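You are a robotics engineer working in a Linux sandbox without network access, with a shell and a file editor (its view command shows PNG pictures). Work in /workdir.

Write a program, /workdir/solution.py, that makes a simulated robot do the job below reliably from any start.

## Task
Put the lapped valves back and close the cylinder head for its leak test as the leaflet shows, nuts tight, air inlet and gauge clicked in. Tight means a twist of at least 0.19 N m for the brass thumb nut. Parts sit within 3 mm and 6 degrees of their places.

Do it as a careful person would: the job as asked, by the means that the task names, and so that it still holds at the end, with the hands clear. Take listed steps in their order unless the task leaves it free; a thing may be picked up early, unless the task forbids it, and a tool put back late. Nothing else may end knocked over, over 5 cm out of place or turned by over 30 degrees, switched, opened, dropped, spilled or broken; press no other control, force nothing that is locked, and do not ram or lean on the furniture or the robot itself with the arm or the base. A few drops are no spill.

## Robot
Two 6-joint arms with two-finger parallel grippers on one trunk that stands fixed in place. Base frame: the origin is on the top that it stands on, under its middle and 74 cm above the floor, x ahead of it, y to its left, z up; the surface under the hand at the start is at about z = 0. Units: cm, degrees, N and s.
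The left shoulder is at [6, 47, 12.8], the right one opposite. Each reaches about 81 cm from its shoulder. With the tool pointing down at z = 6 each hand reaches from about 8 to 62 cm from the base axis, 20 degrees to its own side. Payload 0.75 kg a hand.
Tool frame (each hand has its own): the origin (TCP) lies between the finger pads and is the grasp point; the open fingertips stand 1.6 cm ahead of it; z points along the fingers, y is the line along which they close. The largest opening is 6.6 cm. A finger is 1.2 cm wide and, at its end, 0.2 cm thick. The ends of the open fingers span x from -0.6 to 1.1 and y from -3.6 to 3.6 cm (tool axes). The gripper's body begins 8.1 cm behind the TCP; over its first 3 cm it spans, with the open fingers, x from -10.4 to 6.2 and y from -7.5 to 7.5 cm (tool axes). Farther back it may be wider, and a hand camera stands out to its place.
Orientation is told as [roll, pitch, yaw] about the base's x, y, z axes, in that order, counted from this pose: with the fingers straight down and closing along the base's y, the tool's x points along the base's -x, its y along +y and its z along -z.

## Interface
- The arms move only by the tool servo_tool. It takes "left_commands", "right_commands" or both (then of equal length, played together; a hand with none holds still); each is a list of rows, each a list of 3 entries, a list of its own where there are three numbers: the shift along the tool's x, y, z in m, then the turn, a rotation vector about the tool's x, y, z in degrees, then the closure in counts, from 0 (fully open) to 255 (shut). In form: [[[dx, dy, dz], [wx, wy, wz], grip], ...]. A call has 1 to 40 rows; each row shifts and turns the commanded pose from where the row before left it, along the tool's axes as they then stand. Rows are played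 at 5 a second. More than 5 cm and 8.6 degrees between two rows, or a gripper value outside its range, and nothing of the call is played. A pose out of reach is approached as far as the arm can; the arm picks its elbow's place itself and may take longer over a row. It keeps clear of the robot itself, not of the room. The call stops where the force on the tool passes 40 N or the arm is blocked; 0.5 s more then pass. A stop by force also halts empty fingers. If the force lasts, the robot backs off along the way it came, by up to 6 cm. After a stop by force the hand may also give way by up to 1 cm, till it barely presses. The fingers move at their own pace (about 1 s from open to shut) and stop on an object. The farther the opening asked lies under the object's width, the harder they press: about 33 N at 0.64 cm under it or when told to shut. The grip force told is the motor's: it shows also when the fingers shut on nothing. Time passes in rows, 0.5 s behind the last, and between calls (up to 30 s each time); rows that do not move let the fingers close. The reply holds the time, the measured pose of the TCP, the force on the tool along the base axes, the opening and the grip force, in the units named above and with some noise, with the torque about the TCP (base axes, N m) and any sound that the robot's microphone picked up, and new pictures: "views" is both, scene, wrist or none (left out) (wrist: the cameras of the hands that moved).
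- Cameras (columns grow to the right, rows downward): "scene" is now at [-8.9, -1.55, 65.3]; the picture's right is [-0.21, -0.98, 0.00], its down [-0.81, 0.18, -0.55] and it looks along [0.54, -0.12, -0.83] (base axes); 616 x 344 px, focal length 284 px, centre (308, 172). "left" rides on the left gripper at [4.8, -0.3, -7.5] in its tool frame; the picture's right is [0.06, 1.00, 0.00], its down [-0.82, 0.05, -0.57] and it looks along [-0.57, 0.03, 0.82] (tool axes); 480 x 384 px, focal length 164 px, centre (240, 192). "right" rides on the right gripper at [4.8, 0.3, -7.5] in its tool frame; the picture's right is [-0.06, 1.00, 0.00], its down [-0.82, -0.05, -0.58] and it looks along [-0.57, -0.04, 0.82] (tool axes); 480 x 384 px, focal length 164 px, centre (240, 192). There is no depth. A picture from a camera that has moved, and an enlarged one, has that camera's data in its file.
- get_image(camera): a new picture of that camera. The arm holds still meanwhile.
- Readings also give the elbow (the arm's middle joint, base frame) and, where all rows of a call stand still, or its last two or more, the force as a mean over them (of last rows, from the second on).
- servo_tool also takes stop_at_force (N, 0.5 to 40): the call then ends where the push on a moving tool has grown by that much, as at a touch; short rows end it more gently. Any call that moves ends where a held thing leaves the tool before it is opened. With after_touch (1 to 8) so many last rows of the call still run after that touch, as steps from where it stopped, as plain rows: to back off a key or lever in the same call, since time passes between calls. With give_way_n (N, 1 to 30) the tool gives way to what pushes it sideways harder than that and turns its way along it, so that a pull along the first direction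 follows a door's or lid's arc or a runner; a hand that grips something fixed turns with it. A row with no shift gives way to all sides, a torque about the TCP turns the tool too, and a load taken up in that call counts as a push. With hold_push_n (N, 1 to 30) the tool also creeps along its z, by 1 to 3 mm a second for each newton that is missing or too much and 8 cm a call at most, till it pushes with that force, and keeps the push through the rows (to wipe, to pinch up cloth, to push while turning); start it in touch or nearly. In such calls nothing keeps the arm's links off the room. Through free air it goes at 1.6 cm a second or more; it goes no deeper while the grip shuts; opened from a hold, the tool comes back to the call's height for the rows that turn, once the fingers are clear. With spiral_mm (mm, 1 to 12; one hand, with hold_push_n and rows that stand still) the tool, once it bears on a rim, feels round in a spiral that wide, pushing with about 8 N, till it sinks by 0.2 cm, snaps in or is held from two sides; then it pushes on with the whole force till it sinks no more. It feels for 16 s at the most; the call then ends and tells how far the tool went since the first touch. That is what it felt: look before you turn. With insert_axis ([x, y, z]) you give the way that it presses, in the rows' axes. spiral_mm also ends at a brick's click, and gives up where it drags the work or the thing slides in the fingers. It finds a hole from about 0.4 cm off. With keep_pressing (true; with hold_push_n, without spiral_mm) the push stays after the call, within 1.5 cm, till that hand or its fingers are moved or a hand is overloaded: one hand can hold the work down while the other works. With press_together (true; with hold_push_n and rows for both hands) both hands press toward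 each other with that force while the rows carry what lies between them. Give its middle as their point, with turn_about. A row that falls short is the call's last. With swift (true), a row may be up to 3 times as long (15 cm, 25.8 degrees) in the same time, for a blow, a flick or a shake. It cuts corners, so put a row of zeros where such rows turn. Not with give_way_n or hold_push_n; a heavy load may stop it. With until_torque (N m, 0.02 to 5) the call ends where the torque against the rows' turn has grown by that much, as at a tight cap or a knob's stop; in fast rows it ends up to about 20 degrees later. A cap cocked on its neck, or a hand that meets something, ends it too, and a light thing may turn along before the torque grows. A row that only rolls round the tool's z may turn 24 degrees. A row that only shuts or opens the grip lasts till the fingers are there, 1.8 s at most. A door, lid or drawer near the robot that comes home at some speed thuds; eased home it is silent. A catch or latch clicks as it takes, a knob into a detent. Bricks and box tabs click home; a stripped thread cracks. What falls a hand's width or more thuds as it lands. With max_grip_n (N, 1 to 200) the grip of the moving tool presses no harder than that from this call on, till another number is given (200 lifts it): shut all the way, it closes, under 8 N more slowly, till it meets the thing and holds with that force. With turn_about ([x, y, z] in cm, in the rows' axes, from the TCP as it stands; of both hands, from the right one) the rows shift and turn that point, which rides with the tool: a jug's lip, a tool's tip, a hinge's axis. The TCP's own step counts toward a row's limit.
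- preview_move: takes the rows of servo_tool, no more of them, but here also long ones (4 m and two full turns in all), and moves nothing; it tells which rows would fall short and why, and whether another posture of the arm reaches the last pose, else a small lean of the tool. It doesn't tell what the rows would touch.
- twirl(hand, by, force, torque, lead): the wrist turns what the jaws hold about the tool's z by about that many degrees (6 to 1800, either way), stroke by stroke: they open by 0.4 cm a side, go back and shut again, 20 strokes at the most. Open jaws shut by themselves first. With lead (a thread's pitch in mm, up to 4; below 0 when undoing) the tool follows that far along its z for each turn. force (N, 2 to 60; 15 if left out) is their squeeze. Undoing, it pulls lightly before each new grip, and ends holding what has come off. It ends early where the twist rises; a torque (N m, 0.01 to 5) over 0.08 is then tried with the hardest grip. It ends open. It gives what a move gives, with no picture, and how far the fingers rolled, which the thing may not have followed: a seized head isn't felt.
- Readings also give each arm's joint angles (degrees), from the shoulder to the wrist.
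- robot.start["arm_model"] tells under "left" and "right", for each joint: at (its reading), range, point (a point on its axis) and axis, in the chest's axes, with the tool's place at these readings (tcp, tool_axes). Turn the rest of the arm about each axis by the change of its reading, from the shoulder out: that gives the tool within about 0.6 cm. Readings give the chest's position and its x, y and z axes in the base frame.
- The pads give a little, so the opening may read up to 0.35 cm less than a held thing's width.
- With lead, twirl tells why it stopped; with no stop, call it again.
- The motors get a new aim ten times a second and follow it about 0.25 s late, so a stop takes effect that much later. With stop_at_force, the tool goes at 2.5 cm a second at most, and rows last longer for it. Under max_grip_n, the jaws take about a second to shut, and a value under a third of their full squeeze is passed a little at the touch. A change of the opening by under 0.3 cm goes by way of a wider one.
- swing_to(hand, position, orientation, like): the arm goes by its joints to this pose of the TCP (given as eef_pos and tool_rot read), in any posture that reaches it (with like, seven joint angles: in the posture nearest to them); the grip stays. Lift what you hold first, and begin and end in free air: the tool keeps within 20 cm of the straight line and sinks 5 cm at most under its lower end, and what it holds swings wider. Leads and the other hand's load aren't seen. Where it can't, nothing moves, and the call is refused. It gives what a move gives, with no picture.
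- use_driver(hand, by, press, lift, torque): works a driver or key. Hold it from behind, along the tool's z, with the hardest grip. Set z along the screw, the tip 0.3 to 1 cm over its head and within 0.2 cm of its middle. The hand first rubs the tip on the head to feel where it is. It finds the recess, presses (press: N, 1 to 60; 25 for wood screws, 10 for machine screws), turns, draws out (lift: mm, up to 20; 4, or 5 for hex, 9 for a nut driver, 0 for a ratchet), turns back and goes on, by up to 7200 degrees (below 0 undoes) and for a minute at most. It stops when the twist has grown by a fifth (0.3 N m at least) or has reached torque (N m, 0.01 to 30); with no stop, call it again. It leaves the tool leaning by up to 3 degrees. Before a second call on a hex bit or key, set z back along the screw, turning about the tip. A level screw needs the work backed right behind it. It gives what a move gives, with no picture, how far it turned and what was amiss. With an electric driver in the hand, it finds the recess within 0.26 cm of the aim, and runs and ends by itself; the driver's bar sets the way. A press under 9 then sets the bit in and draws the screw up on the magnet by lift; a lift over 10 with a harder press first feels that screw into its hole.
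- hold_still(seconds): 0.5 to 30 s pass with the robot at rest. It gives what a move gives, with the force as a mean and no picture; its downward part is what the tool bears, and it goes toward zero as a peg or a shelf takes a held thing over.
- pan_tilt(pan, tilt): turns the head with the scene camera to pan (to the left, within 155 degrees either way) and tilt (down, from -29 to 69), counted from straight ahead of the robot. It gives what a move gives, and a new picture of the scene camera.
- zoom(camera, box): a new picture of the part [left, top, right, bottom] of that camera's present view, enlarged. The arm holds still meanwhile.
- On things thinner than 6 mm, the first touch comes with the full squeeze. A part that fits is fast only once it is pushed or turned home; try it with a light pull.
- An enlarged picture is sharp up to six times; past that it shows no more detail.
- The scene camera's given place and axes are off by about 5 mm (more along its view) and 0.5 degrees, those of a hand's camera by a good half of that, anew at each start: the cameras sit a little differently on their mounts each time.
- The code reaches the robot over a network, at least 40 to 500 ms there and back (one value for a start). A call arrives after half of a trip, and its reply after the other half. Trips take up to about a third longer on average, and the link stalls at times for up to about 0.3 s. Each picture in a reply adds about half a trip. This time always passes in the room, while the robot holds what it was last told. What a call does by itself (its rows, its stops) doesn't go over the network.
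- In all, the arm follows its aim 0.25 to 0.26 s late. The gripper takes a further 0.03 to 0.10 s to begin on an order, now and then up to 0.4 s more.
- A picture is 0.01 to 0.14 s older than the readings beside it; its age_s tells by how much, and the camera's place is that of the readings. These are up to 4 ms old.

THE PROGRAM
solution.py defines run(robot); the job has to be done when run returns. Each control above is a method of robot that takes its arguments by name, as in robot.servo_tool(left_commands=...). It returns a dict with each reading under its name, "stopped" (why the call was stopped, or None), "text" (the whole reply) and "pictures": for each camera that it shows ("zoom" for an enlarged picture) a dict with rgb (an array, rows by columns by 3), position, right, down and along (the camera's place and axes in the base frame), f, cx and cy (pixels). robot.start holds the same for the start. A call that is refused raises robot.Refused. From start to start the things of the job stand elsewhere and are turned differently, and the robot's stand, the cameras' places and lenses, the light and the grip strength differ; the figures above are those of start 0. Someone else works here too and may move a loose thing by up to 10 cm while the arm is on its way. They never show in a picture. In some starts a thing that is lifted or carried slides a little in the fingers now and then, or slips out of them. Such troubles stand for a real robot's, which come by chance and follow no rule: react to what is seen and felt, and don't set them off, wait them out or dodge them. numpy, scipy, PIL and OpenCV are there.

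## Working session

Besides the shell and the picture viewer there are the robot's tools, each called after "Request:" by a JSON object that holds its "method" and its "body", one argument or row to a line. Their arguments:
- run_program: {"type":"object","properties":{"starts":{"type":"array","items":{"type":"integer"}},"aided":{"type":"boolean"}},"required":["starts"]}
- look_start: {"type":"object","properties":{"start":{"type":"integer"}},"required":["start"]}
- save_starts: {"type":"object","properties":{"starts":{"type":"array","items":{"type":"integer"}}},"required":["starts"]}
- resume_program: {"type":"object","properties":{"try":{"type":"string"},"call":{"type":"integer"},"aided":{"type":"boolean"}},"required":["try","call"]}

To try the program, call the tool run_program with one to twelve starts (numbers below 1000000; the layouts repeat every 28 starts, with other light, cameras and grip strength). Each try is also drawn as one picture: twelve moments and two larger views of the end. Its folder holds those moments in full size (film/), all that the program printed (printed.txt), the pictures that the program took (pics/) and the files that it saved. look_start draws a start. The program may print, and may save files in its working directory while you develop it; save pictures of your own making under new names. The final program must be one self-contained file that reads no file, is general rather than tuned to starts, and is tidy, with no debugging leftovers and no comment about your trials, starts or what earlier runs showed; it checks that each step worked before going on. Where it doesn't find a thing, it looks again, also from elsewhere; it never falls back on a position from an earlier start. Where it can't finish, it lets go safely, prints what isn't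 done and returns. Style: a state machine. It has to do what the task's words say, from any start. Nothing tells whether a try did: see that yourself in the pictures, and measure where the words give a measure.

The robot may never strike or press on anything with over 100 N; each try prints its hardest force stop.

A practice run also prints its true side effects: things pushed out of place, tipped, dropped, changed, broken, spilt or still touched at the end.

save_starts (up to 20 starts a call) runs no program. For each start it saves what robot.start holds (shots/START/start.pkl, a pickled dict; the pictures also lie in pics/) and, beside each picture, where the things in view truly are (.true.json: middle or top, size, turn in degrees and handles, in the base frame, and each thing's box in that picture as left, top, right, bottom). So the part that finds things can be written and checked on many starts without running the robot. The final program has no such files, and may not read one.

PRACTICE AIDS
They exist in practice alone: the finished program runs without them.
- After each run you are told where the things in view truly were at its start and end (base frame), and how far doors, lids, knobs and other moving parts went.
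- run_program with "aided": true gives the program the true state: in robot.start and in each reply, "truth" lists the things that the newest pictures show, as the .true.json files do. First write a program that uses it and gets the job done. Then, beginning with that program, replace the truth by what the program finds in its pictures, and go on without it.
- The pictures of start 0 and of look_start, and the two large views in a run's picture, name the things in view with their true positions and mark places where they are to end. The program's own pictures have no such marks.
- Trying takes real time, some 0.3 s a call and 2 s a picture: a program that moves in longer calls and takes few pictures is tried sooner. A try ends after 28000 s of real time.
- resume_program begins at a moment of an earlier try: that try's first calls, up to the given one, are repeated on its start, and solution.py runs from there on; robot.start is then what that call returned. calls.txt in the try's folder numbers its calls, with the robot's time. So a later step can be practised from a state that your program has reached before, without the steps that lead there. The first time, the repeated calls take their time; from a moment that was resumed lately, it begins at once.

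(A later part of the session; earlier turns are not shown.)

```bash
cd /workdir && cat src/10*.py src/20*.py
```

```text
import enum
import itertools

import cv2
import numpy as np
from scipy import ndimage
from scipy.optimize import least_squares
from scipy.spatial.transform import Rotation

# --------------------------------------------------------------------------------------------
# Geometry. Lengths are in cm, angles in degrees; a pose is a 4 x 4 matrix.
# --------------------------------------------------------------------------------------------

EX, EY, EZ = np.eye(3)
TOOL_DOWN = np.diag([-1.0, 1.0, -1.0])


def unit(v):
    v = np.asarray(v, float)
    return v / np.maximum(np.linalg.norm(v, axis=-1, keepdims=True), 1e-12)


def turn(vector):
    """Rotation matrix of a rotation vector."""
    return cv2.Rodrigues(np.radians(np.asarray(vector, float)))[0]


def turn_of(matrix):
    """Rotation vector of a rotation matrix."""
    return Rotation.from_matrix(matrix[:3, :3]).as_rotvec(degrees=True)


def turn_between(a, b):
    """Smallest rotation that takes direction a to direction b."""
    axis = np.cross(unit(a), unit(b))
    if np.linalg.norm(axis) < 1e-9:
        axis = np.cross(a, EX if abs(unit(a)[0]) < 0.9 else EY)
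    return turn(unit(axis) * angle_between(a, b))


def angle_between(a, b):
    return float(np.degrees(np.arccos(np.clip(unit(a) @ unit(b), -1, 1))))


def wrap(angle):
    return (angle + 180.0) % 360.0 - 180.0


def heading(v):
    return float(np.degrees(np.arctan2(v[1], v[0])))


def level(angle):
    """Level direction with this heading."""
    return np.array([np.cos(np.radians(angle)), np.sin(np.radians(angle)), 0.0])


def pose(position=(0, 0, 0), rotation=None):
    result = np.eye(4)
    result[:3, 3] = position
    if rotation is not None:
        result[:3, :3] = rotation
    return result


def inverse(a):
    return pose(-a[:3, :3].T @ a[:3, 3], a[:3, :3].T)


def apply(a, points):
    return np.asarray(points, float) @ a[:3, :3].T + a[:3, 3]


def shifted(a, shift):
    return pose(shift) @ a


def nudged(a, step):
    """The pose moved by step[:3] and turned by step[3:], both along its own axes."""
    return a @ pose(step[:3], turn(step[3:]))


def difference(a, b):
    """The step that nudges pose a into pose b."""
    d = inverse(a) @ b
    return np.r_[d[:3, 3], turn_of(d)]


def flat(x, y, z, yaw):
    return pose([x, y, z], turn(EZ * yaw))
# --------------------------------------------------------------------------------------------
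# The arms
# --------------------------------------------------------------------------------------------

SHOULDERS = {"left": np.array([6.0, 47.0, 12.8]), "right": np.array([6.0, -47.0, 12.8])}
MOUNTS = {"left": pose([4.752, -0.277, -7.449], turn([-28.081, -26.451, 83.616])),
          "right": pose([4.745, 0.293, -7.526], turn([-26.878, -28.518, 90.198]))}
UPPER_ARM, FOREARM, WRIST_TO_TCP = np.array([6.0, 0.0, 30.0]), 30.0, 19.974
JOINT_RANGE = np.array([[-170, -100, 14, -170, 12, -170], [170, 66, 172, 170, 122, 170]], float)
FULL_GAP = 6.6


def forward(side, q):
    """Tool pose for the six joint angles."""
    upper = turn(EZ * q[0]) @ turn(EY * q[1])
    fore = upper @ turn(EY * q[2])
    tool = fore @ turn(EZ * q[3]) @ turn(EY * q[4]) @ turn(EZ * q[5])
    return pose(SHOULDERS[side] + upper @ UPPER_ARM + fore[:, 2] * FOREARM + tool[:, 2] * WRIST_TO_TCP, tool)


def backward(side, tool):
    """Joint angles for a tool pose; a wrist out of reach gives the stretched arm."""
    wrist = tool[:3, 3] - tool[:3, 2] * WRIST_TO_TCP - SHOULDERS[side]
    out, upper = np.hypot(wrist[0], wrist[1]), np.linalg.norm(UPPER_ARM)
    bend = np.arccos(np.clip((wrist @ wrist - upper ** 2 - FOREARM ** 2) / (2 * upper * FOREARM), -1, 1))
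    lean = np.arctan2(out, wrist[2]) - np.arctan2(FOREARM * np.sin(bend), upper + FOREARM * np.cos(bend))
    crook = np.arctan2(UPPER_ARM[0], UPPER_ARM[2])
    q = np.degrees([np.arctan2(wrist[1], wrist[0]), lean - crook, bend + crook])
    m = (turn(EZ * q[0]) @ turn(EY * (q[1] + q[2]))).T @ tool[:3, :3]
    return np.r_[q, np.degrees([np.arctan2(m[1, 2], m[0, 2]), np.arccos(np.clip(m[2, 2], -1, 1)),
                                np.arctan2(m[2, 1], -m[2, 0])])]


def joint_margin(q):
    """Degrees left to the nearest limit; below 0 the pose is out of reach."""
    return float(min((q - JOINT_RANGE[0]).min(), (JOINT_RANGE[1] - q).min()))


def counts(gap):
    """The grip value for an opening."""
    return int(np.clip(round(255 * (1 - gap / FULL_GAP) + 2), 0, 255)) if gap < FULL_GAP else 0


def read_pose(reply, side):
    rotation = Rotation.from_euler("xyz", reply[side + "_tool_rot"], degrees=True).as_matrix()
    return pose(reply[side + "_eef_pos"], rotation @ TOOL_DOWN)


class Interrupted(Exception):
    """A move was stopped or fell short."""


class Hand:
    """One arm. Poses are true ones: the readings are corrected by what calibration has found.

    Each joint sticks till its command leads by a certain lag. The lag's middle and half width
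    are learnt from every move and added to the commands.
    """

    def __init__(self, robot, side):
        self.robot, self.side = robot, side
        self.errors = np.zeros(19)
        self.grip, self.heard, self.white, self.wariness = 0, "", None, 0.0
        self.reply = robot.start
        self.q = backward(side, read_pose(robot.start, side))
        self.command = self.q.copy()
        self.lag = np.array([[0.0, -0.7, -0.45, 0.0, 0.0, 0.0], [0.2, 0.6, 0.45, 0.3, 0.25, 0.3]]).T
        self.lag_doubt = np.array([np.diag([0.3, 0.5]) ** 2 * w ** 2 for w in self.lag[:, 1]])
        self.way = np.zeros(6)

    def true_joints(self, q, errors=None):
        errors = self.errors if errors is None else errors
        upper, fore = np.sin(np.radians([q[1] + 11.3, q[1] + q[2]]))
        tool = np.sin(np.radians(q[1] + q[2] + q[4]))
        sag = np.array([0, errors[6] * upper + errors[7] * fore, errors[8] * fore, 0, errors[9] * tool, 0])
        return q + errors[:6] + sag

    def links(self, q):
        """Points along the upper arm and the forearm."""
        q = self.true_joints(q)
        upper = turn(EZ * q[0]) @ turn(EY * q[1])
        shoulder = SHOULDERS[self.side] + self.errors[16:]
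        elbow = shoulder + upper @ UPPER_ARM
        wrist = elbow + upper @ turn(EY * q[2])[:, 2] * FOREARM
        return np.vstack([np.linspace(shoulder, elbow, 9)[3:], np.linspace(elbow, wrist, 12)])

    def joints_for(self, tool):
        wanted = backward(self.side, shifted(tool, -self.errors[16:]))
        q = wanted
        for _ in range(3):
            q = q + wanted - self.true_joints(q)
        return q

    def mount(self, errors=None):
        return nudged(MOUNTS[self.side], (self.errors if errors is None else errors)[10:16])

    def picture_joints(self, picture):
        return backward(self.side, camera_pose(picture) @ inverse(MOUNTS[self.side]))

    def tool_at(self, q, errors=None):
        errors = self.errors if errors is None else errors
        return shifted(forward(self.side, self.true_joints(q, errors)), errors[16:])

    @property
    def tool(self):
        return self.tool_at(self.q)

    @property
    def gap(self):
        return self.reply[self.side + "_finger_gap"]

    @property
    def force(self):
        return np.array(self.reply[self.side + "_force"])

    @property
    def twist(self):
        """Torque with which the hand turns clockwise, seen from above."""
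        return self.reply[self.side + "_torque"][2]

    def note(self, reply, learn=True):
        q = backward(self.side, read_pose(reply, self.side))
        moved = q - self.q
        self.reply, self.q = reply, q
        if not learn:
            return
        for j in range(6):
            self.lag_doubt[j, 0, 0] += (0.01 * np.abs(moved[1:3]).sum() * self.lag[j, 1]) ** 2 + 1e-4
            if moved[j] * self.way[j] > 0.12:
                h = np.array([1.0, self.way[j]])
                gain = self.lag_doubt[j] @ h / (h @ self.lag_doubt[j] @ h + 0.1 ** 2)
                self.lag[j] += gain * (self.command[j] - q[j] - h @ self.lag[j])
                self.lag_doubt[j] -= np.outer(gain, h @ self.lag_doubt[j])

    def lose_track(self):
        """After a call that moved the command by itself, take it to lie where the arm rests."""
        middle, width = self.lag.T
        reset = "now the measured one" in self.reply["text"]
        self.command = self.q + (np.clip(0, middle - width, middle + width) if reset else middle)
        self.lag_doubt[:, 0, 0] += (width * (0.4 if reset else 1)) ** 2
        self.way = np.zeros(6)

    def send(self, rows, command, learn, **options):
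        """Play rows that take the command to these joint angles."""
        reply = self.robot.servo_tool(**{self.side + "_commands": rows}, **options)
        short = "out of reach" in reply["text"]
        self.command = command
        self.heard += reply["text"].partition("heard:")[2].partition("\n")[0]
        self.note(reply, learn and not (short or reply["stopped"]))
        if short or reply["stopped"]:
            missed = np.linalg.norm(difference(forward(self.side, self.q), forward(self.side, command - self.lag[:, 0]))[:3])
            self.lose_track()
            if reply["stopped"] or missed > 1.0:
                raise Interrupted(reply["stopped"] or "out of reach")

    def play(self, commands, learn=True):
        """Send joint commands as rows."""
        rows, reached = [], [self.command]
        for q in commands:
            start = reached[-1]
            step = difference(forward(self.side, start), forward(self.side, q))
            parts = int(max(np.linalg.norm(step[:3]) / 4.5, np.linalg.norm(step[3:]) / 7.8)) + 1
            for here in np.linspace(start, q, parts + 1)[1:]:
                step = difference(forward(self.side, reached[-1]), forward(self.side, here))
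                rows.append([(step[:3] / 100).tolist(), step[3:].tolist(), self.grip])
                reached.append(here)
        for first in range(0, len(rows), 40):
            self.send(rows[first:first + 40], reached[min(first + 40, len(rows))], learn)

    def roll(self, angle, gap, **options):
        """Set the fingers, then turn the last joint alone."""
        self.grip, count = counts(gap), int(abs(angle) / 23.9) + 1
        rows = [[[0, 0, 0], [0, 0, float(part)], self.grip] for part in [0] + [angle / count] * count]
        self.way[5] = np.sign(angle)
        self.send(rows, self.command + np.eye(6)[5] * angle, False, **options)

    def follow(self, path, **options):
        """Follow joint angles, leading each joint by its lag in the way that it has to go."""
        commands, before, lead = [], self.q, self.command - self.q
        self.way = np.zeros(6)
        for q in path:
            going = np.abs(q - before) > 0.05
            self.way = np.where(going, np.sign(q - before), self.way)
            lead = np.where(going, self.lag[:, 0] + self.way * self.lag[:, 1], lead)
            before = np.where(going, q, before)
            commands.append(before + lead)
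        self.play(commands, **options)

    def line(self, target, speed=2.5, **options):
        """Move straight to a pose, by so many cm a row."""
        start = self.tool
        step = difference(start, target)
        count = int(max(np.linalg.norm(step[:3]) / speed, np.linalg.norm(step[3:]) / (2.5 * speed))) + 1
        self.follow([self.joints_for(nudged(start, step * k / count)) for k in range(1, count + 1)], **options)

    def slopes(self, point):
        """How far a point of the tool goes for a degree of each joint."""
        here = apply(self.tool, point)
        return np.array([apply(self.tool_at(self.q + 0.1 * step), point) - here for step in np.eye(6)]).T / 0.1

    def inch(self, change, **options):
        """Turn some joints a little; the others are left to stick where they are."""
        way = np.sign(change)
        fresh = self.q + change + self.lag[:, 0] + 0.85 * way * self.lag[:, 1]
        onward = self.command + change
        command = np.where(way == 0, self.command, np.where(way == self.way, onward, fresh))
        self.way = np.where(way == 0, self.way, way)
        self.play([command], **options)

    def trim(self, point, goal, within):
        """Bring a point of the tool to where the shoulder alone will sink it to a goal.

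        The joints move in jerks of about a millimetre, so it may take several tries.
        """
        way_down = self.slopes(point)[:, 1]
        onto_level = np.c_[np.eye(2), -way_down[:2] / way_down[2]]
        for _ in range(10):
            error = onto_level @ (goal - apply(self.tool, point))
            if np.linalg.norm(error) <= within:
                break
            slopes = onto_level @ self.slopes(point)
            joints = next((c for c in ([0, 4], [0, 2]) if np.linalg.svd(slopes[:, c])[1][-1] > 0.17), [0, 2])
            change = np.zeros(6)
            change[joints] = np.linalg.lstsq(slopes[:, joints], error, rcond=0.05)[0]
            self.inch(change * (np.abs(change) * np.linalg.norm(slopes, axis=0) > 0.55 * within))

    def sink(self, point, depth):
        """Lower a point of the tool by the shoulder alone, which leaves the other joints as trimmed."""
        self.inch(np.eye(6)[1] * -depth / self.slopes(point)[2, 1], learn=False)

    def set_gap(self, gap):
        self.grip = counts(gap)
        self.play([self.command], learn=False)
```

```bash
cd /workdir && cat src/30*.py src/35*.py src/40*.py src/45*.py
```

```text
# --------------------------------------------------------------------------------------------
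# Pictures, and the fitting of a shape's edges to them
# --------------------------------------------------------------------------------------------


class View:
    """A picture with its camera's pose in the frame in which things are to be measured."""

    BINS = 8

    def __init__(self, picture, camera=None, hidden=None):
        self.rgb = picture["rgb"]
        self.f = picture["f"]
        self.centre = np.array([picture["cx"], picture["cy"]]) - 0.5
        self.size = np.array(self.rgb.shape[1::-1])
        self.camera = camera_pose(picture) if camera is None else camera
        self.lab = cv2.cvtColor(self.rgb.astype(np.float32) / 255, cv2.COLOR_RGB2Lab)
        smooth = cv2.GaussianBlur(self.lab, (0, 0), 1.0)
        self.dx = cv2.Scharr(smooth, -1, 1, 0, scale=1 / 32)
        self.dy = cv2.Scharr(smooth, -1, 0, 1, scale=1 / 32)
        self.hidden = np.zeros(self.rgb.shape[:2], np.uint8) if hidden is None else hidden
        self.energy = np.sqrt((self.dx ** 2 + self.dy ** 2).sum(-1))
        self.grain = max(float(np.percentile(np.r_[self.energy[self.hidden == 0][::7], 1.0], 30)), 0.1)
        self.hidden[[0, 1, -2, -1]] = self.hidden[:, [0, 1, -2, -1]] = 1
        self.responses, self.tints = {}, {}

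    @property
    def eye(self):
        return self.camera[:3, 3]

    def project(self, points):
        local = (np.asarray(points, float) - self.eye) @ self.camera[:3, :3]
        return self.f * local[..., :2] / np.maximum(local[..., 2:], 0.1) + self.centre

    def rays(self, pixels):
        local = (np.asarray(pixels, float) - self.centre) / self.f
        return unit(np.concatenate([local, np.ones_like(local[..., :1])], -1) @ self.camera[:3, :3].T)

    def on_plane(self, pixels, z):
        rays = self.rays(pixels)
        return self.eye + rays * (z - self.eye[2]) / np.minimum(rays[..., 2:], -0.05)

    def scale_at(self, point):
        """Pixels per cm."""
        return self.f / max((point - self.eye) @ self.camera[:3, 2], 1.0)

    def cover(self, mask, points, margin):
        """Mark in a mask what lies behind the convex body with these corners."""
        hull = cv2.convexHull(np.round(self.project(points)).clip(-20000, 20000).astype(np.int32))
        cv2.fillConvexPoly(mask, hull, 1)
        cv2.polylines(mask, [hull], True, 1, 2 * int(margin) + 1)

    def hide(self, points, margin=3):
        self.cover(self.hidden, points, margin)

    def lookup(self, image, pixels):
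        at = np.clip(np.rint(pixels), 0, self.size - 1).astype(int)
        return image[at[..., 1], at[..., 0]]

    def shows(self, pixels):
        return self.lookup(self.hidden, pixels) == 0

    def response(self, slack):
        """For each direction and pixel, how well an edge within slack pixels has that normal."""
        slack = int(round(slack))
        if slack not in self.responses:
            xx, yy, xy = (self.dx ** 2).sum(-1), (self.dy ** 2).sum(-1), (self.dx * self.dy).sum(-1)
            strength = (xx + yy) / (xx + yy + (4 * self.grain) ** 2) * (self.hidden == 0)
            normal = 0.5 * np.arctan2(2 * xy, xx - yy)
            disc = cv2.getStructuringElement(cv2.MORPH_ELLIPSE, (2 * slack + 1, 2 * slack + 1))
            layers = [cv2.dilate((strength * np.cos(normal - np.pi * k / self.BINS) ** 16).astype(np.float32), disc)
                      for k in range(self.BINS)]
            layers = [layer - cv2.blur(layer, (8 * slack + 17,) * 2) for layer in layers]
            self.responses[slack] = np.stack(layers, -1) * (self.hidden == 0)[..., None]
        return self.responses[slack]

    def find_edges(self, pixels, normals, signs, reach):
        """Offset of the likeliest edge along each normal, and its weight from 0 to 1."""
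        steps = np.arange(-np.ceil(reach) - 1, np.ceil(reach) + 1.1, dtype=np.float32)
        at = (pixels[:, None] + steps[None, :, None] * normals[:, None]).astype(np.float32)
        dx, dy = (cv2.remap(d, at[..., 0], at[..., 1], cv2.INTER_LINEAR) for d in (self.dx, self.dy))
        across = dx * normals[:, None, :1] + dy * normals[:, None, 1:]
        power = (across ** 2).sum(-1)
        height = np.sqrt(power)
        quality = (power / ((dx ** 2 + dy ** 2).sum(-1) + 1e-9)) ** 4 * power / (power + (4 * self.grain) ** 2)
        quality *= (across[..., 0] * signs[:, None] >= 0) * self.shows(at)
        peak = (height[:, 1:-1] >= height[:, :-2]) & (height[:, 1:-1] > height[:, 2:])
        merit = (quality * height ** 0.3 * np.exp(-(steps / reach) ** 2))[:, 1:-1] * peak
        row, best = np.arange(len(pixels)), merit.argmax(1) + 1
        before, top, after = height[row, best - 1], height[row, best], height[row, best + 1]
        fraction = np.clip(0.5 * (after - before) / np.maximum(2 * top - before - after, 1e-6), -0.5, 0.5)
        return steps[best] + fraction, quality[row, best] * (merit.max(1) > 0)


def camera_pose(picture):
    axes = np.array([picture["right"], picture["down"], picture["along"]]).T
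    return pose(picture["position"], Rotation.from_matrix(axes).as_matrix())


def outline(shape, placed, view):
    """The edges of a placed shape that the view can show: points, pixels, normals and signs."""
    points, tangents, signs = shape.edges(apply(inverse(placed), view.eye))
    world = apply(placed, points)
    pixels = view.project(world)
    along = view.project(apply(placed, points + 0.01 * tangents)) - pixels
    keep = view.shows(pixels) & (np.linalg.norm(along, axis=1) > 1e-3 * view.scale_at(placed[:3, 3]))
    normals = unit(along[keep]) @ [[0.0, 1.0], [-1.0, 0.0]]
    return points[keep], pixels[keep], normals, signs[keep]


def edge_terms(shape, placed, view, reach):
    """Offsets of the picture's edges, their weights, and how a nudge of the shape moves them."""
    points, pixels, normals, signs = outline(shape, placed, view)
    if len(points) == 0:
        return np.zeros(0), np.zeros(0), np.zeros((0, 6))
    offsets, weights = view.find_edges(pixels, normals, signs, reach)
    to_camera = inverse(view.camera) @ placed
    local = apply(to_camera, points)
    depth = np.maximum(local[:, 2:], 0.1)
    slope = np.hstack([normals, -(normals * local[:, :2]).sum(1, keepdims=True) / depth]) * view.f / depth
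    slope = slope @ to_camera[:3, :3]
    return offsets, weights, np.hstack([slope, np.radians(np.cross(points, slope))])


def leeway(shift, twist, frame=None):
    """Stiffness that holds a pose within these spreads along and about the axes of a frame on it."""
    frame = pose() if frame is None else frame
    into = frame[:3, :3].T
    lever = into @ np.radians(np.cross(np.eye(3), frame[:3, 3])).T
    scaled = np.block([[into, lever], [np.zeros((3, 3)), into]])
    scaled /= np.r_[np.broadcast_to(shift, 3), np.broadcast_to(twist, 3)][:, None]
    return scaled.T @ scaled


def fit(shape, guess, views, stiffness, reaches=(8, 6, 4, 3, 2.5, 2, 2), expected=None):
    """Move the shape till its edges lie on those of the pictures.

    The stiffness ties it to the expected pose (by default the guess). Returns the pose and the
    share of edges that were found on it.
    """
    expected = guess if expected is None else expected
    placed, share = guess, 0.0
    for reach in reaches:
        terms = [edge_terms(shape, placed, view, reach) for view in views]
        offsets, weights, slopes = (np.concatenate(part) for part in zip(*terms))
        if len(offsets) < 12:
            return placed, 0.0
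        pull, step = stiffness @ difference(placed, expected), np.zeros(6)
        independent = min(1.0, 25 * len(views) / len(offsets))
        for width in (0.6 * reach, 0.4 * reach, 0.3 * reach):
            misfit = offsets - slopes @ step
            trust = independent * weights / (1 + (misfit / width) ** 2) ** 2 / (0.3 + 0.5 * width ** 2)
            step = np.linalg.solve(slopes.T @ (trust[:, None] * slopes) + stiffness, slopes.T @ (trust * offsets) + pull)
        placed = nudged(placed, step)
        share = float(np.mean(weights * np.exp(-((offsets - slopes @ step) / 1.5) ** 2)))
    return placed, share


def sweep(shape, placed, view, radius, slack, count=1):
    """Slide the shape's outline over the picture; the best matches as (score, pose)."""
    _, pixels, normals, _ = outline(shape, placed, view)
    if len(pixels) < 12:
        return []
    pixels, normals = pixels[::len(pixels) // 160 + 1], normals[::len(normals) // 160 + 1]
    bins = np.rint(np.arctan2(normals[:, 1], normals[:, 0]) * View.BINS / np.pi).astype(int) % View.BINS
    radius, stride = int(radius), max(int(slack), 1)
    response = np.pad(view.response(slack), ((radius, radius), (radius, radius), (0, 0)))
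    span = 2 * radius + 1
    scores = sum(response[y:y + span:stride, x:x + span:stride, k]
                 for (x, y), k in zip(np.rint(pixels).astype(int), bins)) / len(pixels)
    middle, found = pixels.mean(0), []
    for _ in range(count):
        y, x = np.unravel_index(scores.argmax(), scores.shape)
        swing = turn_between(view.rays(middle), view.rays(middle + np.array([x, y]) * stride - radius))
        found.append((float(scores[y, x]), pose(view.eye, swing) @ shifted(placed, -view.eye)))
        scores[max(y - 2, 0):y + 3, max(x - 2, 0):x + 3] = -1
    return found
# --------------------------------------------------------------------------------------------
# Shapes. edges(eye) gives points, tangents and signs (1: darker on the tangent's left, 0: either)
# of what an eye can see; blocks(points, eye) tells which points the shape hides from it.
# --------------------------------------------------------------------------------------------


def ring(centre, radius, sign=0, pitch=0.2):
    count = max(int(2 * np.pi * radius / pitch), 12)
    angles = (np.arange(count) + 0.5) * 2 * np.pi / count
    out = np.c_[np.cos(angles), np.sin(angles), np.zeros(count)]
    return np.asarray(centre) + radius * out, np.cross(EZ, out), np.full(count, sign)


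def stroke(a, b, sign=0, pitch=0.2, trim=0.0, count=None):
    a, b = np.asarray(a, float), np.asarray(b, float)
    way = unit(b - a)
    a, b = a + trim * way, b - trim * way
    count = count or max(int(np.linalg.norm(b - a) / pitch + 0.5), 1)
    return a + (b - a) * (np.arange(count)[:, None] + 0.5) / count, np.tile(way, (count, 1)), np.full(count, sign)


def joined(pieces):
    return tuple(np.concatenate(column) for column in zip(*pieces))


def chosen(piece, keep):
    return tuple(column[keep] for column in piece)


class Lathe:
    """A turned body: (radius, height) up its z axis, and the rims that show as (radius, height[, sign])."""

    def __init__(self, profile, rims, pitch=0.15):
        self.radii, self.heights = np.array(profile, float).T
        self.rims = joined([ring([0, 0, z], r, *sign, pitch=pitch) for r, z, *sign in rims])
        self.pitch = pitch

    def radius(self, z):
        return np.interp(z, self.heights, self.radii, left=-1, right=-1)

    def flanks(self, eye):
        out, pieces = max(np.hypot(eye[0], eye[1]), 1e-6), []
        for r0, z0, r1, z1 in zip(self.radii, self.heights, self.radii[1:], self.heights[1:]):
            if z1 - z0 < 0.12:
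                continue
            cosine = (r0 + (r1 - r0) / (z1 - z0) * (eye[2] - z0)) / out
            for side in (1, -1) if abs(cosine) < 0.95 else ():
                way = level(heading(eye) + side * np.degrees(np.arccos(cosine)))
                pieces.append(stroke(way * r0 + EZ * z0, way * r1 + EZ * z1, count=int((z1 - z0) / self.pitch) + 1))
        return pieces

    def edges(self, eye):
        piece = joined([self.rims] + self.flanks(eye))
        return chosen(piece, ~self.blocks(piece[0], eye))

    def blocks(self, points, eye, skin=0.025):
        way = eye - points
        levels = np.r_[self.heights[:-1] + skin, self.heights[1:] - skin]
        nearest = -(points[:, :2] * way[:, :2]).sum(1) / np.maximum((way[:, :2] ** 2).sum(1), 1e-9)
        rise = np.where(np.abs(way[:, 2:]) < 1e-6, 1e-6, way[:, 2:])
        t = np.c_[(levels - points[:, 2:]) / rise, nearest]
        at = points[:, None] + t[..., None] * way[:, None]
        radius = np.minimum(self.radius(at[..., 2] - 0.9 * skin), self.radius(at[..., 2] + 0.9 * skin))
        return ((np.hypot(at[..., 0], at[..., 1]) < radius - skin) & (t > 0) & (t < 1)).any(1)

    def distance(self, points):
        """Distance of points from the body, below 0 inside."""
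        r, z = np.hypot(points[:, 0], points[:, 1])[:, None], points[:, 2:]
        wide = np.maximum(self.radii[:-1], self.radii[1:])[np.diff(self.heights) > 0.02]
        low, high = (h[np.diff(self.heights) > 0.02] for h in (self.heights[:-1], self.heights[1:]))
        return corner_distance(r - wide, np.maximum(low - z, z - high)).min(1)

    def hulls(self):
        """Corners of convex bodies that together make up this one."""
        angles = np.arange(12) * np.pi / 6
        hoops = [np.c_[r * np.cos(angles), r * np.sin(angles), np.full(12, z)] for r, z in zip(self.radii, self.heights)]
        return [np.vstack(pair) for pair in zip(hoops, hoops[1:])]


def corner_distance(a, b):
    """Distance from the region where both distances are below 0."""
    return np.hypot(np.maximum(a, 0), np.maximum(b, 0)) + np.minimum(np.maximum(a, b), 0)


class Slab:
    """A convex outline (counterclockwise) between two heights, with round holes (x, y, radius)."""

    def __init__(self, corners, low, high, holes=(), trim=0.0, pitch=0.3, hole_sign=0):
        self.corners, self.low, self.high, self.holes = np.array(corners, float), low, high, holes
        ends = np.roll(self.corners, -1, 0)
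        self.outward = unit(ends - self.corners) @ [[0.0, -1.0], [1.0, 0.0]]
        self.limits = (self.outward * self.corners).sum(1)
        self.top, self.bottom = (
            joined([stroke([*a, z], [*b, z], pitch=pitch, trim=trim) for a, b in zip(self.corners, ends)])
            for z in (high, low))
        self.top = joined([self.top] + [ring([x, y, high], r, hole_sign, 0.7 * pitch) for x, y, r in holes])

    def edges(self, eye):
        points, tangents, _ = self.bottom
        way = unit(eye - points)
        walls = (np.cross(tangents, EZ) * way).sum(1) * (self.high - self.low)
        return joined([self.top, chosen(self.bottom, walls > 0.12)])

    def across(self, points):
        distance = (points[..., :2] @ self.outward.T - self.limits).max(-1)
        for x, y, r in self.holes:
            distance = np.maximum(distance, r - np.hypot(points[..., 0] - x, points[..., 1] - y))
        return distance

    def blocks(self, points, eye, skin=0.025):
        way = eye - points
        rise = np.where(np.abs(way[:, 2:]) < 1e-6, 1e-6, way[:, 2:])
        t = (np.linspace(self.low + skin, self.high, 2 + int(self.high - self.low)) - points[:, 2:]) / rise
        return ((self.across(points[:, None] + t[..., None] * way[:, None]) < -skin) & (t > 1e-4) & (t < 1)).any(1)

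    def distance(self, points):
        return corner_distance(self.across(points), np.maximum(self.low - points[:, 2], points[:, 2] - self.high))

    def hulls(self):
        return [np.vstack([np.c_[self.corners, np.full(len(self.corners), z)] for z in (self.low, self.high)])]


def box(x0, x1, y0, y1, low, high, **options):
    return Slab([[x0, y0], [x1, y0], [x1, y1], [x0, y1]], low, high, **options)


class Lines:
    """Edges that hide nothing."""

    def __init__(self, pieces):
        self.piece = joined(pieces)

    def edges(self, eye):
        return self.piece

    def blocks(self, points, eye):
        return np.zeros(len(points), bool)

    def distance(self, points):
        return np.full(len(points), np.inf)

    def hulls(self):
        return []


class Group:
    """Shapes, each with its pose, that hide one another. The screens hide but show no edges."""

    def __init__(self, members, screens=()):
        self.members = [m if isinstance(m, tuple) else (m, pose()) for m in members]
        self.bodies = self.members + [m if isinstance(m, tuple) else (m, pose()) for m in screens]
        self.into = [inverse(placed) for _, placed in self.bodies]

    def edges(self, eye):
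        pieces = []
        for (shape, placed), into in zip(self.members, self.into):
            points, tangents, signs = shape.edges(apply(into, eye))
            pieces.append((apply(placed, points), tangents @ placed[:3, :3].T, signs))
        piece = joined(pieces)
        return chosen(piece, ~self.blocks(piece[0], eye))

    def blocks(self, points, eye):
        return np.any([shape.blocks(apply(into, points), apply(into, eye))
                       for (shape, _), into in zip(self.bodies, self.into)], 0)

    def distance(self, points):
        return np.min([shape.distance(apply(into, points)) for (shape, _), into in zip(self.bodies, self.into)], 0)

    def hulls(self):
        return [apply(placed, hull) for shape, placed in self.bodies for hull in shape.hulls()]
# --------------------------------------------------------------------------------------------
# The cylinder head. Its frame: the origin on the deck in the middle of the chamber, y toward
# the chain tunnel.
# --------------------------------------------------------------------------------------------

DECK_HEIGHT = 10.2
DOWEL_STUDS = [(-2.7, -2.9), (3.3, 3.3)]
PLAIN_STUDS = [(-2.7, 3.5), (3.3, -2.6)]
STUDS = DOWEL_STUDS + PLAIN_STUDS
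STUD_TOP = 2.6
STUD = Lathe([(0.386, 0), (0.386, STUD_TOP - 0.09), (0.297, STUD_TOP)], [(0.297, STUD_TOP)], pitch=0.25)
DECK = Lines(
    [ring([0, 0, 0], 2.738, 1, 0.25), ring([3.992, 7.799, 0], 0.309, 1)]
    + [ring([x, y, 0], 0.698) for x, y in DOWEL_STUDS] + [ring([x, y, 0], 0.466) for x, y in PLAIN_STUDS]
    + [stroke([*a, 0], [*b, 0], 1, 0.25, 0.45) for a, b in [
        ((-4.685, 5.119), (4.277, 5.119)), ((4.277, 5.119), (4.277, 6.681)),
        ((4.277, 6.681), (-4.685, 6.681)), ((-4.685, 6.681), (-4.685, 5.119))]]
    + [stroke([*a, 0], [*b, 0], 0, 0.3) for a, b in [
        ((5.246, 7.335), (4.641, -2.249)), ((-3.947, -2.836), (-4.293, 3.13)), ((-4.792, 7.452), (1.565, 7.787)),
        ((-5.612, 4.89), (-5.612, 6.553)), ((0, -3.518), (-2.054, -4.213)), ((1.076, -3.466), (2.543, -3.945))]])
BARE_DECK = [(4.3, 0.5, 0), (-3.5, 0.5, 0), (0, 4.2, 0), (2, 4.3, 0), (-2, 7.2, 0), (-1, 7.2, 0), (1, 7.2, 0)]
HEAD = Group([DECK] + [(STUD, pose([x, y, 0])) for x, y in STUDS])
UNDER_DECK = Group([box(-5.8, 5.4, -4.4, 8.3, -1.1, 0, holes=[(0, 0, 2.738)] + [(x, y, 0.6) for x, y in DOWEL_STUDS]),
                    box(-5.8, 5.4, -4.4, 8.3, -DECK_HEIGHT, -1.05)])
CASTING = Group([box(-5.8, 5.4, -4.4, 8.3, -DECK_HEIGHT, 0), box(-6.0, 6.0, -6.4, 9.3, -DECK_HEIGHT, -1.4),
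                 box(-7.5, 7.5, -7.8, 10.8, -DECK_HEIGHT, -9.0), box(-8.4, 9.4, 1.4, 3.1, -3.1, -1.9),
                 box(0, 8.8, -2.9, -2.0, -2.9, -2.0), box(-8.4, 0, -2.9, -1.9, -5.9, -5.0)])

# --------------------------------------------------------------------------------------------
# The parts. The origin of each is in the middle of its foot, with z up as it sits when fitted;
# seal and plate have the head's x and y.
# --------------------------------------------------------------------------------------------


def valve_shape(r):
    profile = [(0.245, 0), (0.245, 5.5), (0.31, 5.9), (0.44, 6.2), (r - 0.2, 6.44), (r, 6.65), (r, 6.8)]
    return Lathe(profile, [(0.22, 0), (0.245, 5.0), (r - 0.2, 6.44), (r, 6.65), (r, 6.8)], 0.12)


LARGE_VALVE, SMALL_VALVE = valve_shape(1.245), valve_shape(1.045)
DOWEL = Lathe([(0.595, 0), (0.595, 2)], [(0.595, 0), (0.595, 2), (0.44, 2, 1), (0.44, 0, -1)], 0.1)
NUT = Lathe([(0.85, 0), (0.85, 1.7), (1.2, 1.7), (1.2, 3.1), (1.11, 3.2)], [(0.85, 0), (1.2, 1.7), (1.11, 3.2)])
INLET = Lathe([(0.445, 0), (0.445, 1.2), (0.695, 1.2), (0.695, 3.1), (0.37, 3.1), (0.37, 4.3)],
              [(0.445, 0), (0.695, 1.2), (0.695, 3.1), (0.37, 3.1), (0.37, 4.3)], 0.1)
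GAUGE = Lathe([(0.445, 0), (0.445, 1.2), (0.675, 1.2), (0.675, 3.18), (2.085, 3.18), (2.085, 4.85), (1.877, 5)],
              [(0.445, 0), (0.675, 1.2), (2.085, 3.18), (2.085, 4.85), (1.877, 5, -1)])
COVER_OUTLINE = [(-4.1, -4.2), (4.6, -4.2), (4.6, 4.7), (1.2, 6.6), (-0.8, 6.6), (-4.1, 4.7)]
PORTS = [(0.2, -1.7), (0.2, 1.7)]
SEAL = Slab(COVER_OUTLINE, 0, 0.3, [(x, y, 0.645) for x, y in DOWEL_STUDS] + [(x, y, 0.455) for x, y in PLAIN_STUDS]
            + [(0, 0, 2.67)], trim=0.6)
PLATE = Group([Slab(COVER_OUTLINE, 0, 1.2, [(x, y, 0.66) for x, y in DOWEL_STUDS]
                    + [(x, y, 0.48) for x, y in PLAIN_STUDS], trim=0.6),
               box(-0.88, 1.29, -2.79, 2.79, 1.2, 2.8, holes=[(x, y, 0.58) for x, y in PORTS], trim=0.3)])

PEG = Lathe([(0.34, 0), (0.34, 0.65)], [(0.3, 0.65)], 0.3)
NUT_BOARD = Group([box(-6.8, 2.8, -7.1, 7.1, 0, 0.8, pitch=0.5),
                   box(2.8, 6.8, -7.1, 7.1, 0, 1.7, holes=[(4.8, 1.6, 0.5), (4.8, -4.4, 0.5)], pitch=0.5)]
                  + [(PEG, pose([x, y, 0.8])) for x, y in [(-4.6, -5.1), (-4.6, 0), (-4.6, 5.1), (0.4, 5.1)]])
VALVE_BLOCK = Group([box(-4.35, 0.75, -6, 6, 0, 0.8, pitch=0.5),
                     box(0.75, 4.35, -6, 6, 0, 3.2, holes=[(2.55, 3, 0.3), (2.55, -3, 0.3)], pitch=0.5)]
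                    + [(PEG, pose([-2.25, y, 0.8])) for y in (-3, 3)])
ROLLER_BOARD = Group([box(-11.9, 11.9, -6.6, 6.6, 0, 0.6, pitch=0.5)]
                     + [box(x - 1, x + 1, y - 0.75, y + 0.75, 0.6, 2.6, pitch=1.5) for x in (-9, 0, 9) for y in (-4.4, 0, 4.4)])
BULB = Lathe([(0.9, 0), (0.9, 4.0), (0.4, 4.7)], [(0.4, 4.7)], 0.6)
RIVET = Lathe([(0.8, 0), (0.8, 3.0)], [(0.8, 3.0)], 0.6)
BULB_BOARD = Group([box(-7.85, 3.85, -4.85, 4.85, 0, 0.5, pitch=0.4), box(3.85, 7.85, -4.85, 4.85, 0, 1.65, pitch=0.4)],
                   [(shape, pose([x, y, z])) for shape, x, z in [(BULB, -5.4, 0.5), (BULB, 0.1, 0.5), (RIVET, 5.8, 0)]
                    for y in (-2.5, 2.5)])

# The robot's own feet, as far out as its controller keeps the hands from them
ARM_BASE = Lathe([(11.3, 0), (11.3, 7.5), (5.7, 7.5), (5.7, 12.4)], [(11.3, 0)])
MAST = Lathe([(5.5, 0), (5.5, 1.5), (3.8, 1.5), (3.8, 60)], [(5.5, 0)])
# --------------------------------------------------------------------------------------------
# The gripper, in the tool frame
# --------------------------------------------------------------------------------------------

PAD_MIDDLE, FINGER_END = 0.3, 1.6
FINGER_SECTIONS = [(1.6, -0.15, 0.87, 0.25), (-3.6, -1.4, 2.35, 2.35), (-5.3, -2.0, 3.7, 2.8), (-8.0, -2.0, 2.6, 2.9)]
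HAND_BLOCKS = [((-2.7, 2.7), (-7.7, 7.7), (-11.5, -8.0)), ((2.7, 6.2), (-1.3, 1.3), (-10.0, -7.2)),
               ((-10.4, -2.7), (-2.3, 2.3), (-14.5, -9.0)), ((-3.5, 3.5), (-3.5, 3.5), (-23.0, -11.5))]
FINGER_SHADOWS = [[(-0.15, 0, 1.6), (0.87, 0, 1.6), (0.87, 0.2, 1.6), (2.2, 0, -3.6), (2.2, 2.35, -3.6), (-1.4, 0, -3.6)],
                  [(3.25, 0.6, -5.3), (3.25, 4.5, -5.3), (2.2, 0, -3.6), (-1.4, 0, -3.6), (-2, 0, -8), (-2, 6, -8)]]


def finger_corners(gap, side):
    """The four corners of each section of one finger."""
    return np.array([[[x, side * (gap / 2 + y), z] for x, y in ((x0, 0), (x1, 0), (x1, thick), (x0, thick))]
                     for z, x0, x1, thick in FINGER_SECTIONS])


def finger_skin():
    """Points on the skin of one shut finger, set closer toward its end."""
    corners, points = finger_corners(0, 1), []
    for z in np.r_[np.arange(1.6, -1.7, -0.4), np.arange(-2.3, -8, -0.8)]:
        loop = np.array([np.interp(-z, -corners[:, 0, 2], column) for column in corners.reshape(-1, 12).T])
        loop = loop.reshape(4, 3)
        points += [loop + t * (np.roll(loop, 1, 0) - loop) for t in (0, 1 / 3, 2 / 3)]
    return np.vstack(points)


def block_points(spans, pitch=1.6):
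    axes = [np.linspace(low, high, int((high - low) / pitch) + 2) for low, high in spans]
    points = np.stack(np.meshgrid(*axes), -1).reshape(-1, 3)
    return points[(np.isclose(points, points.min(0)) | np.isclose(points, points.max(0))).any(1)]


FINGER_SKIN = finger_skin()
HAND_POINTS = np.vstack([block_points(spans) for spans in HAND_BLOCKS])


def finger_points(gap):
    finger = FINGER_SKIN + EY * gap / 2
    return np.vstack([finger, finger * [1, -1, 1]])


def finger_marks(gap):
    """The edges of the pads that a hand's own camera sees."""
    lines = [((-0.12, 1.58), (0.84, 1.58)), ((-0.12, 1.58), (-0.65, -1.4)), ((0.84, 1.58), (1.2, 0.1)),
             ((0.43, -0.56), (0.25, -1.6)), ((0.43, -0.56), (0.71, -1.6))]
    return Lines([stroke([a[0], side * gap / 2, a[1]], [b[0], side * gap / 2, b[1]], pitch=0.08, trim=0.08)
                  for a, b in lines for side in (1, -1)])
```

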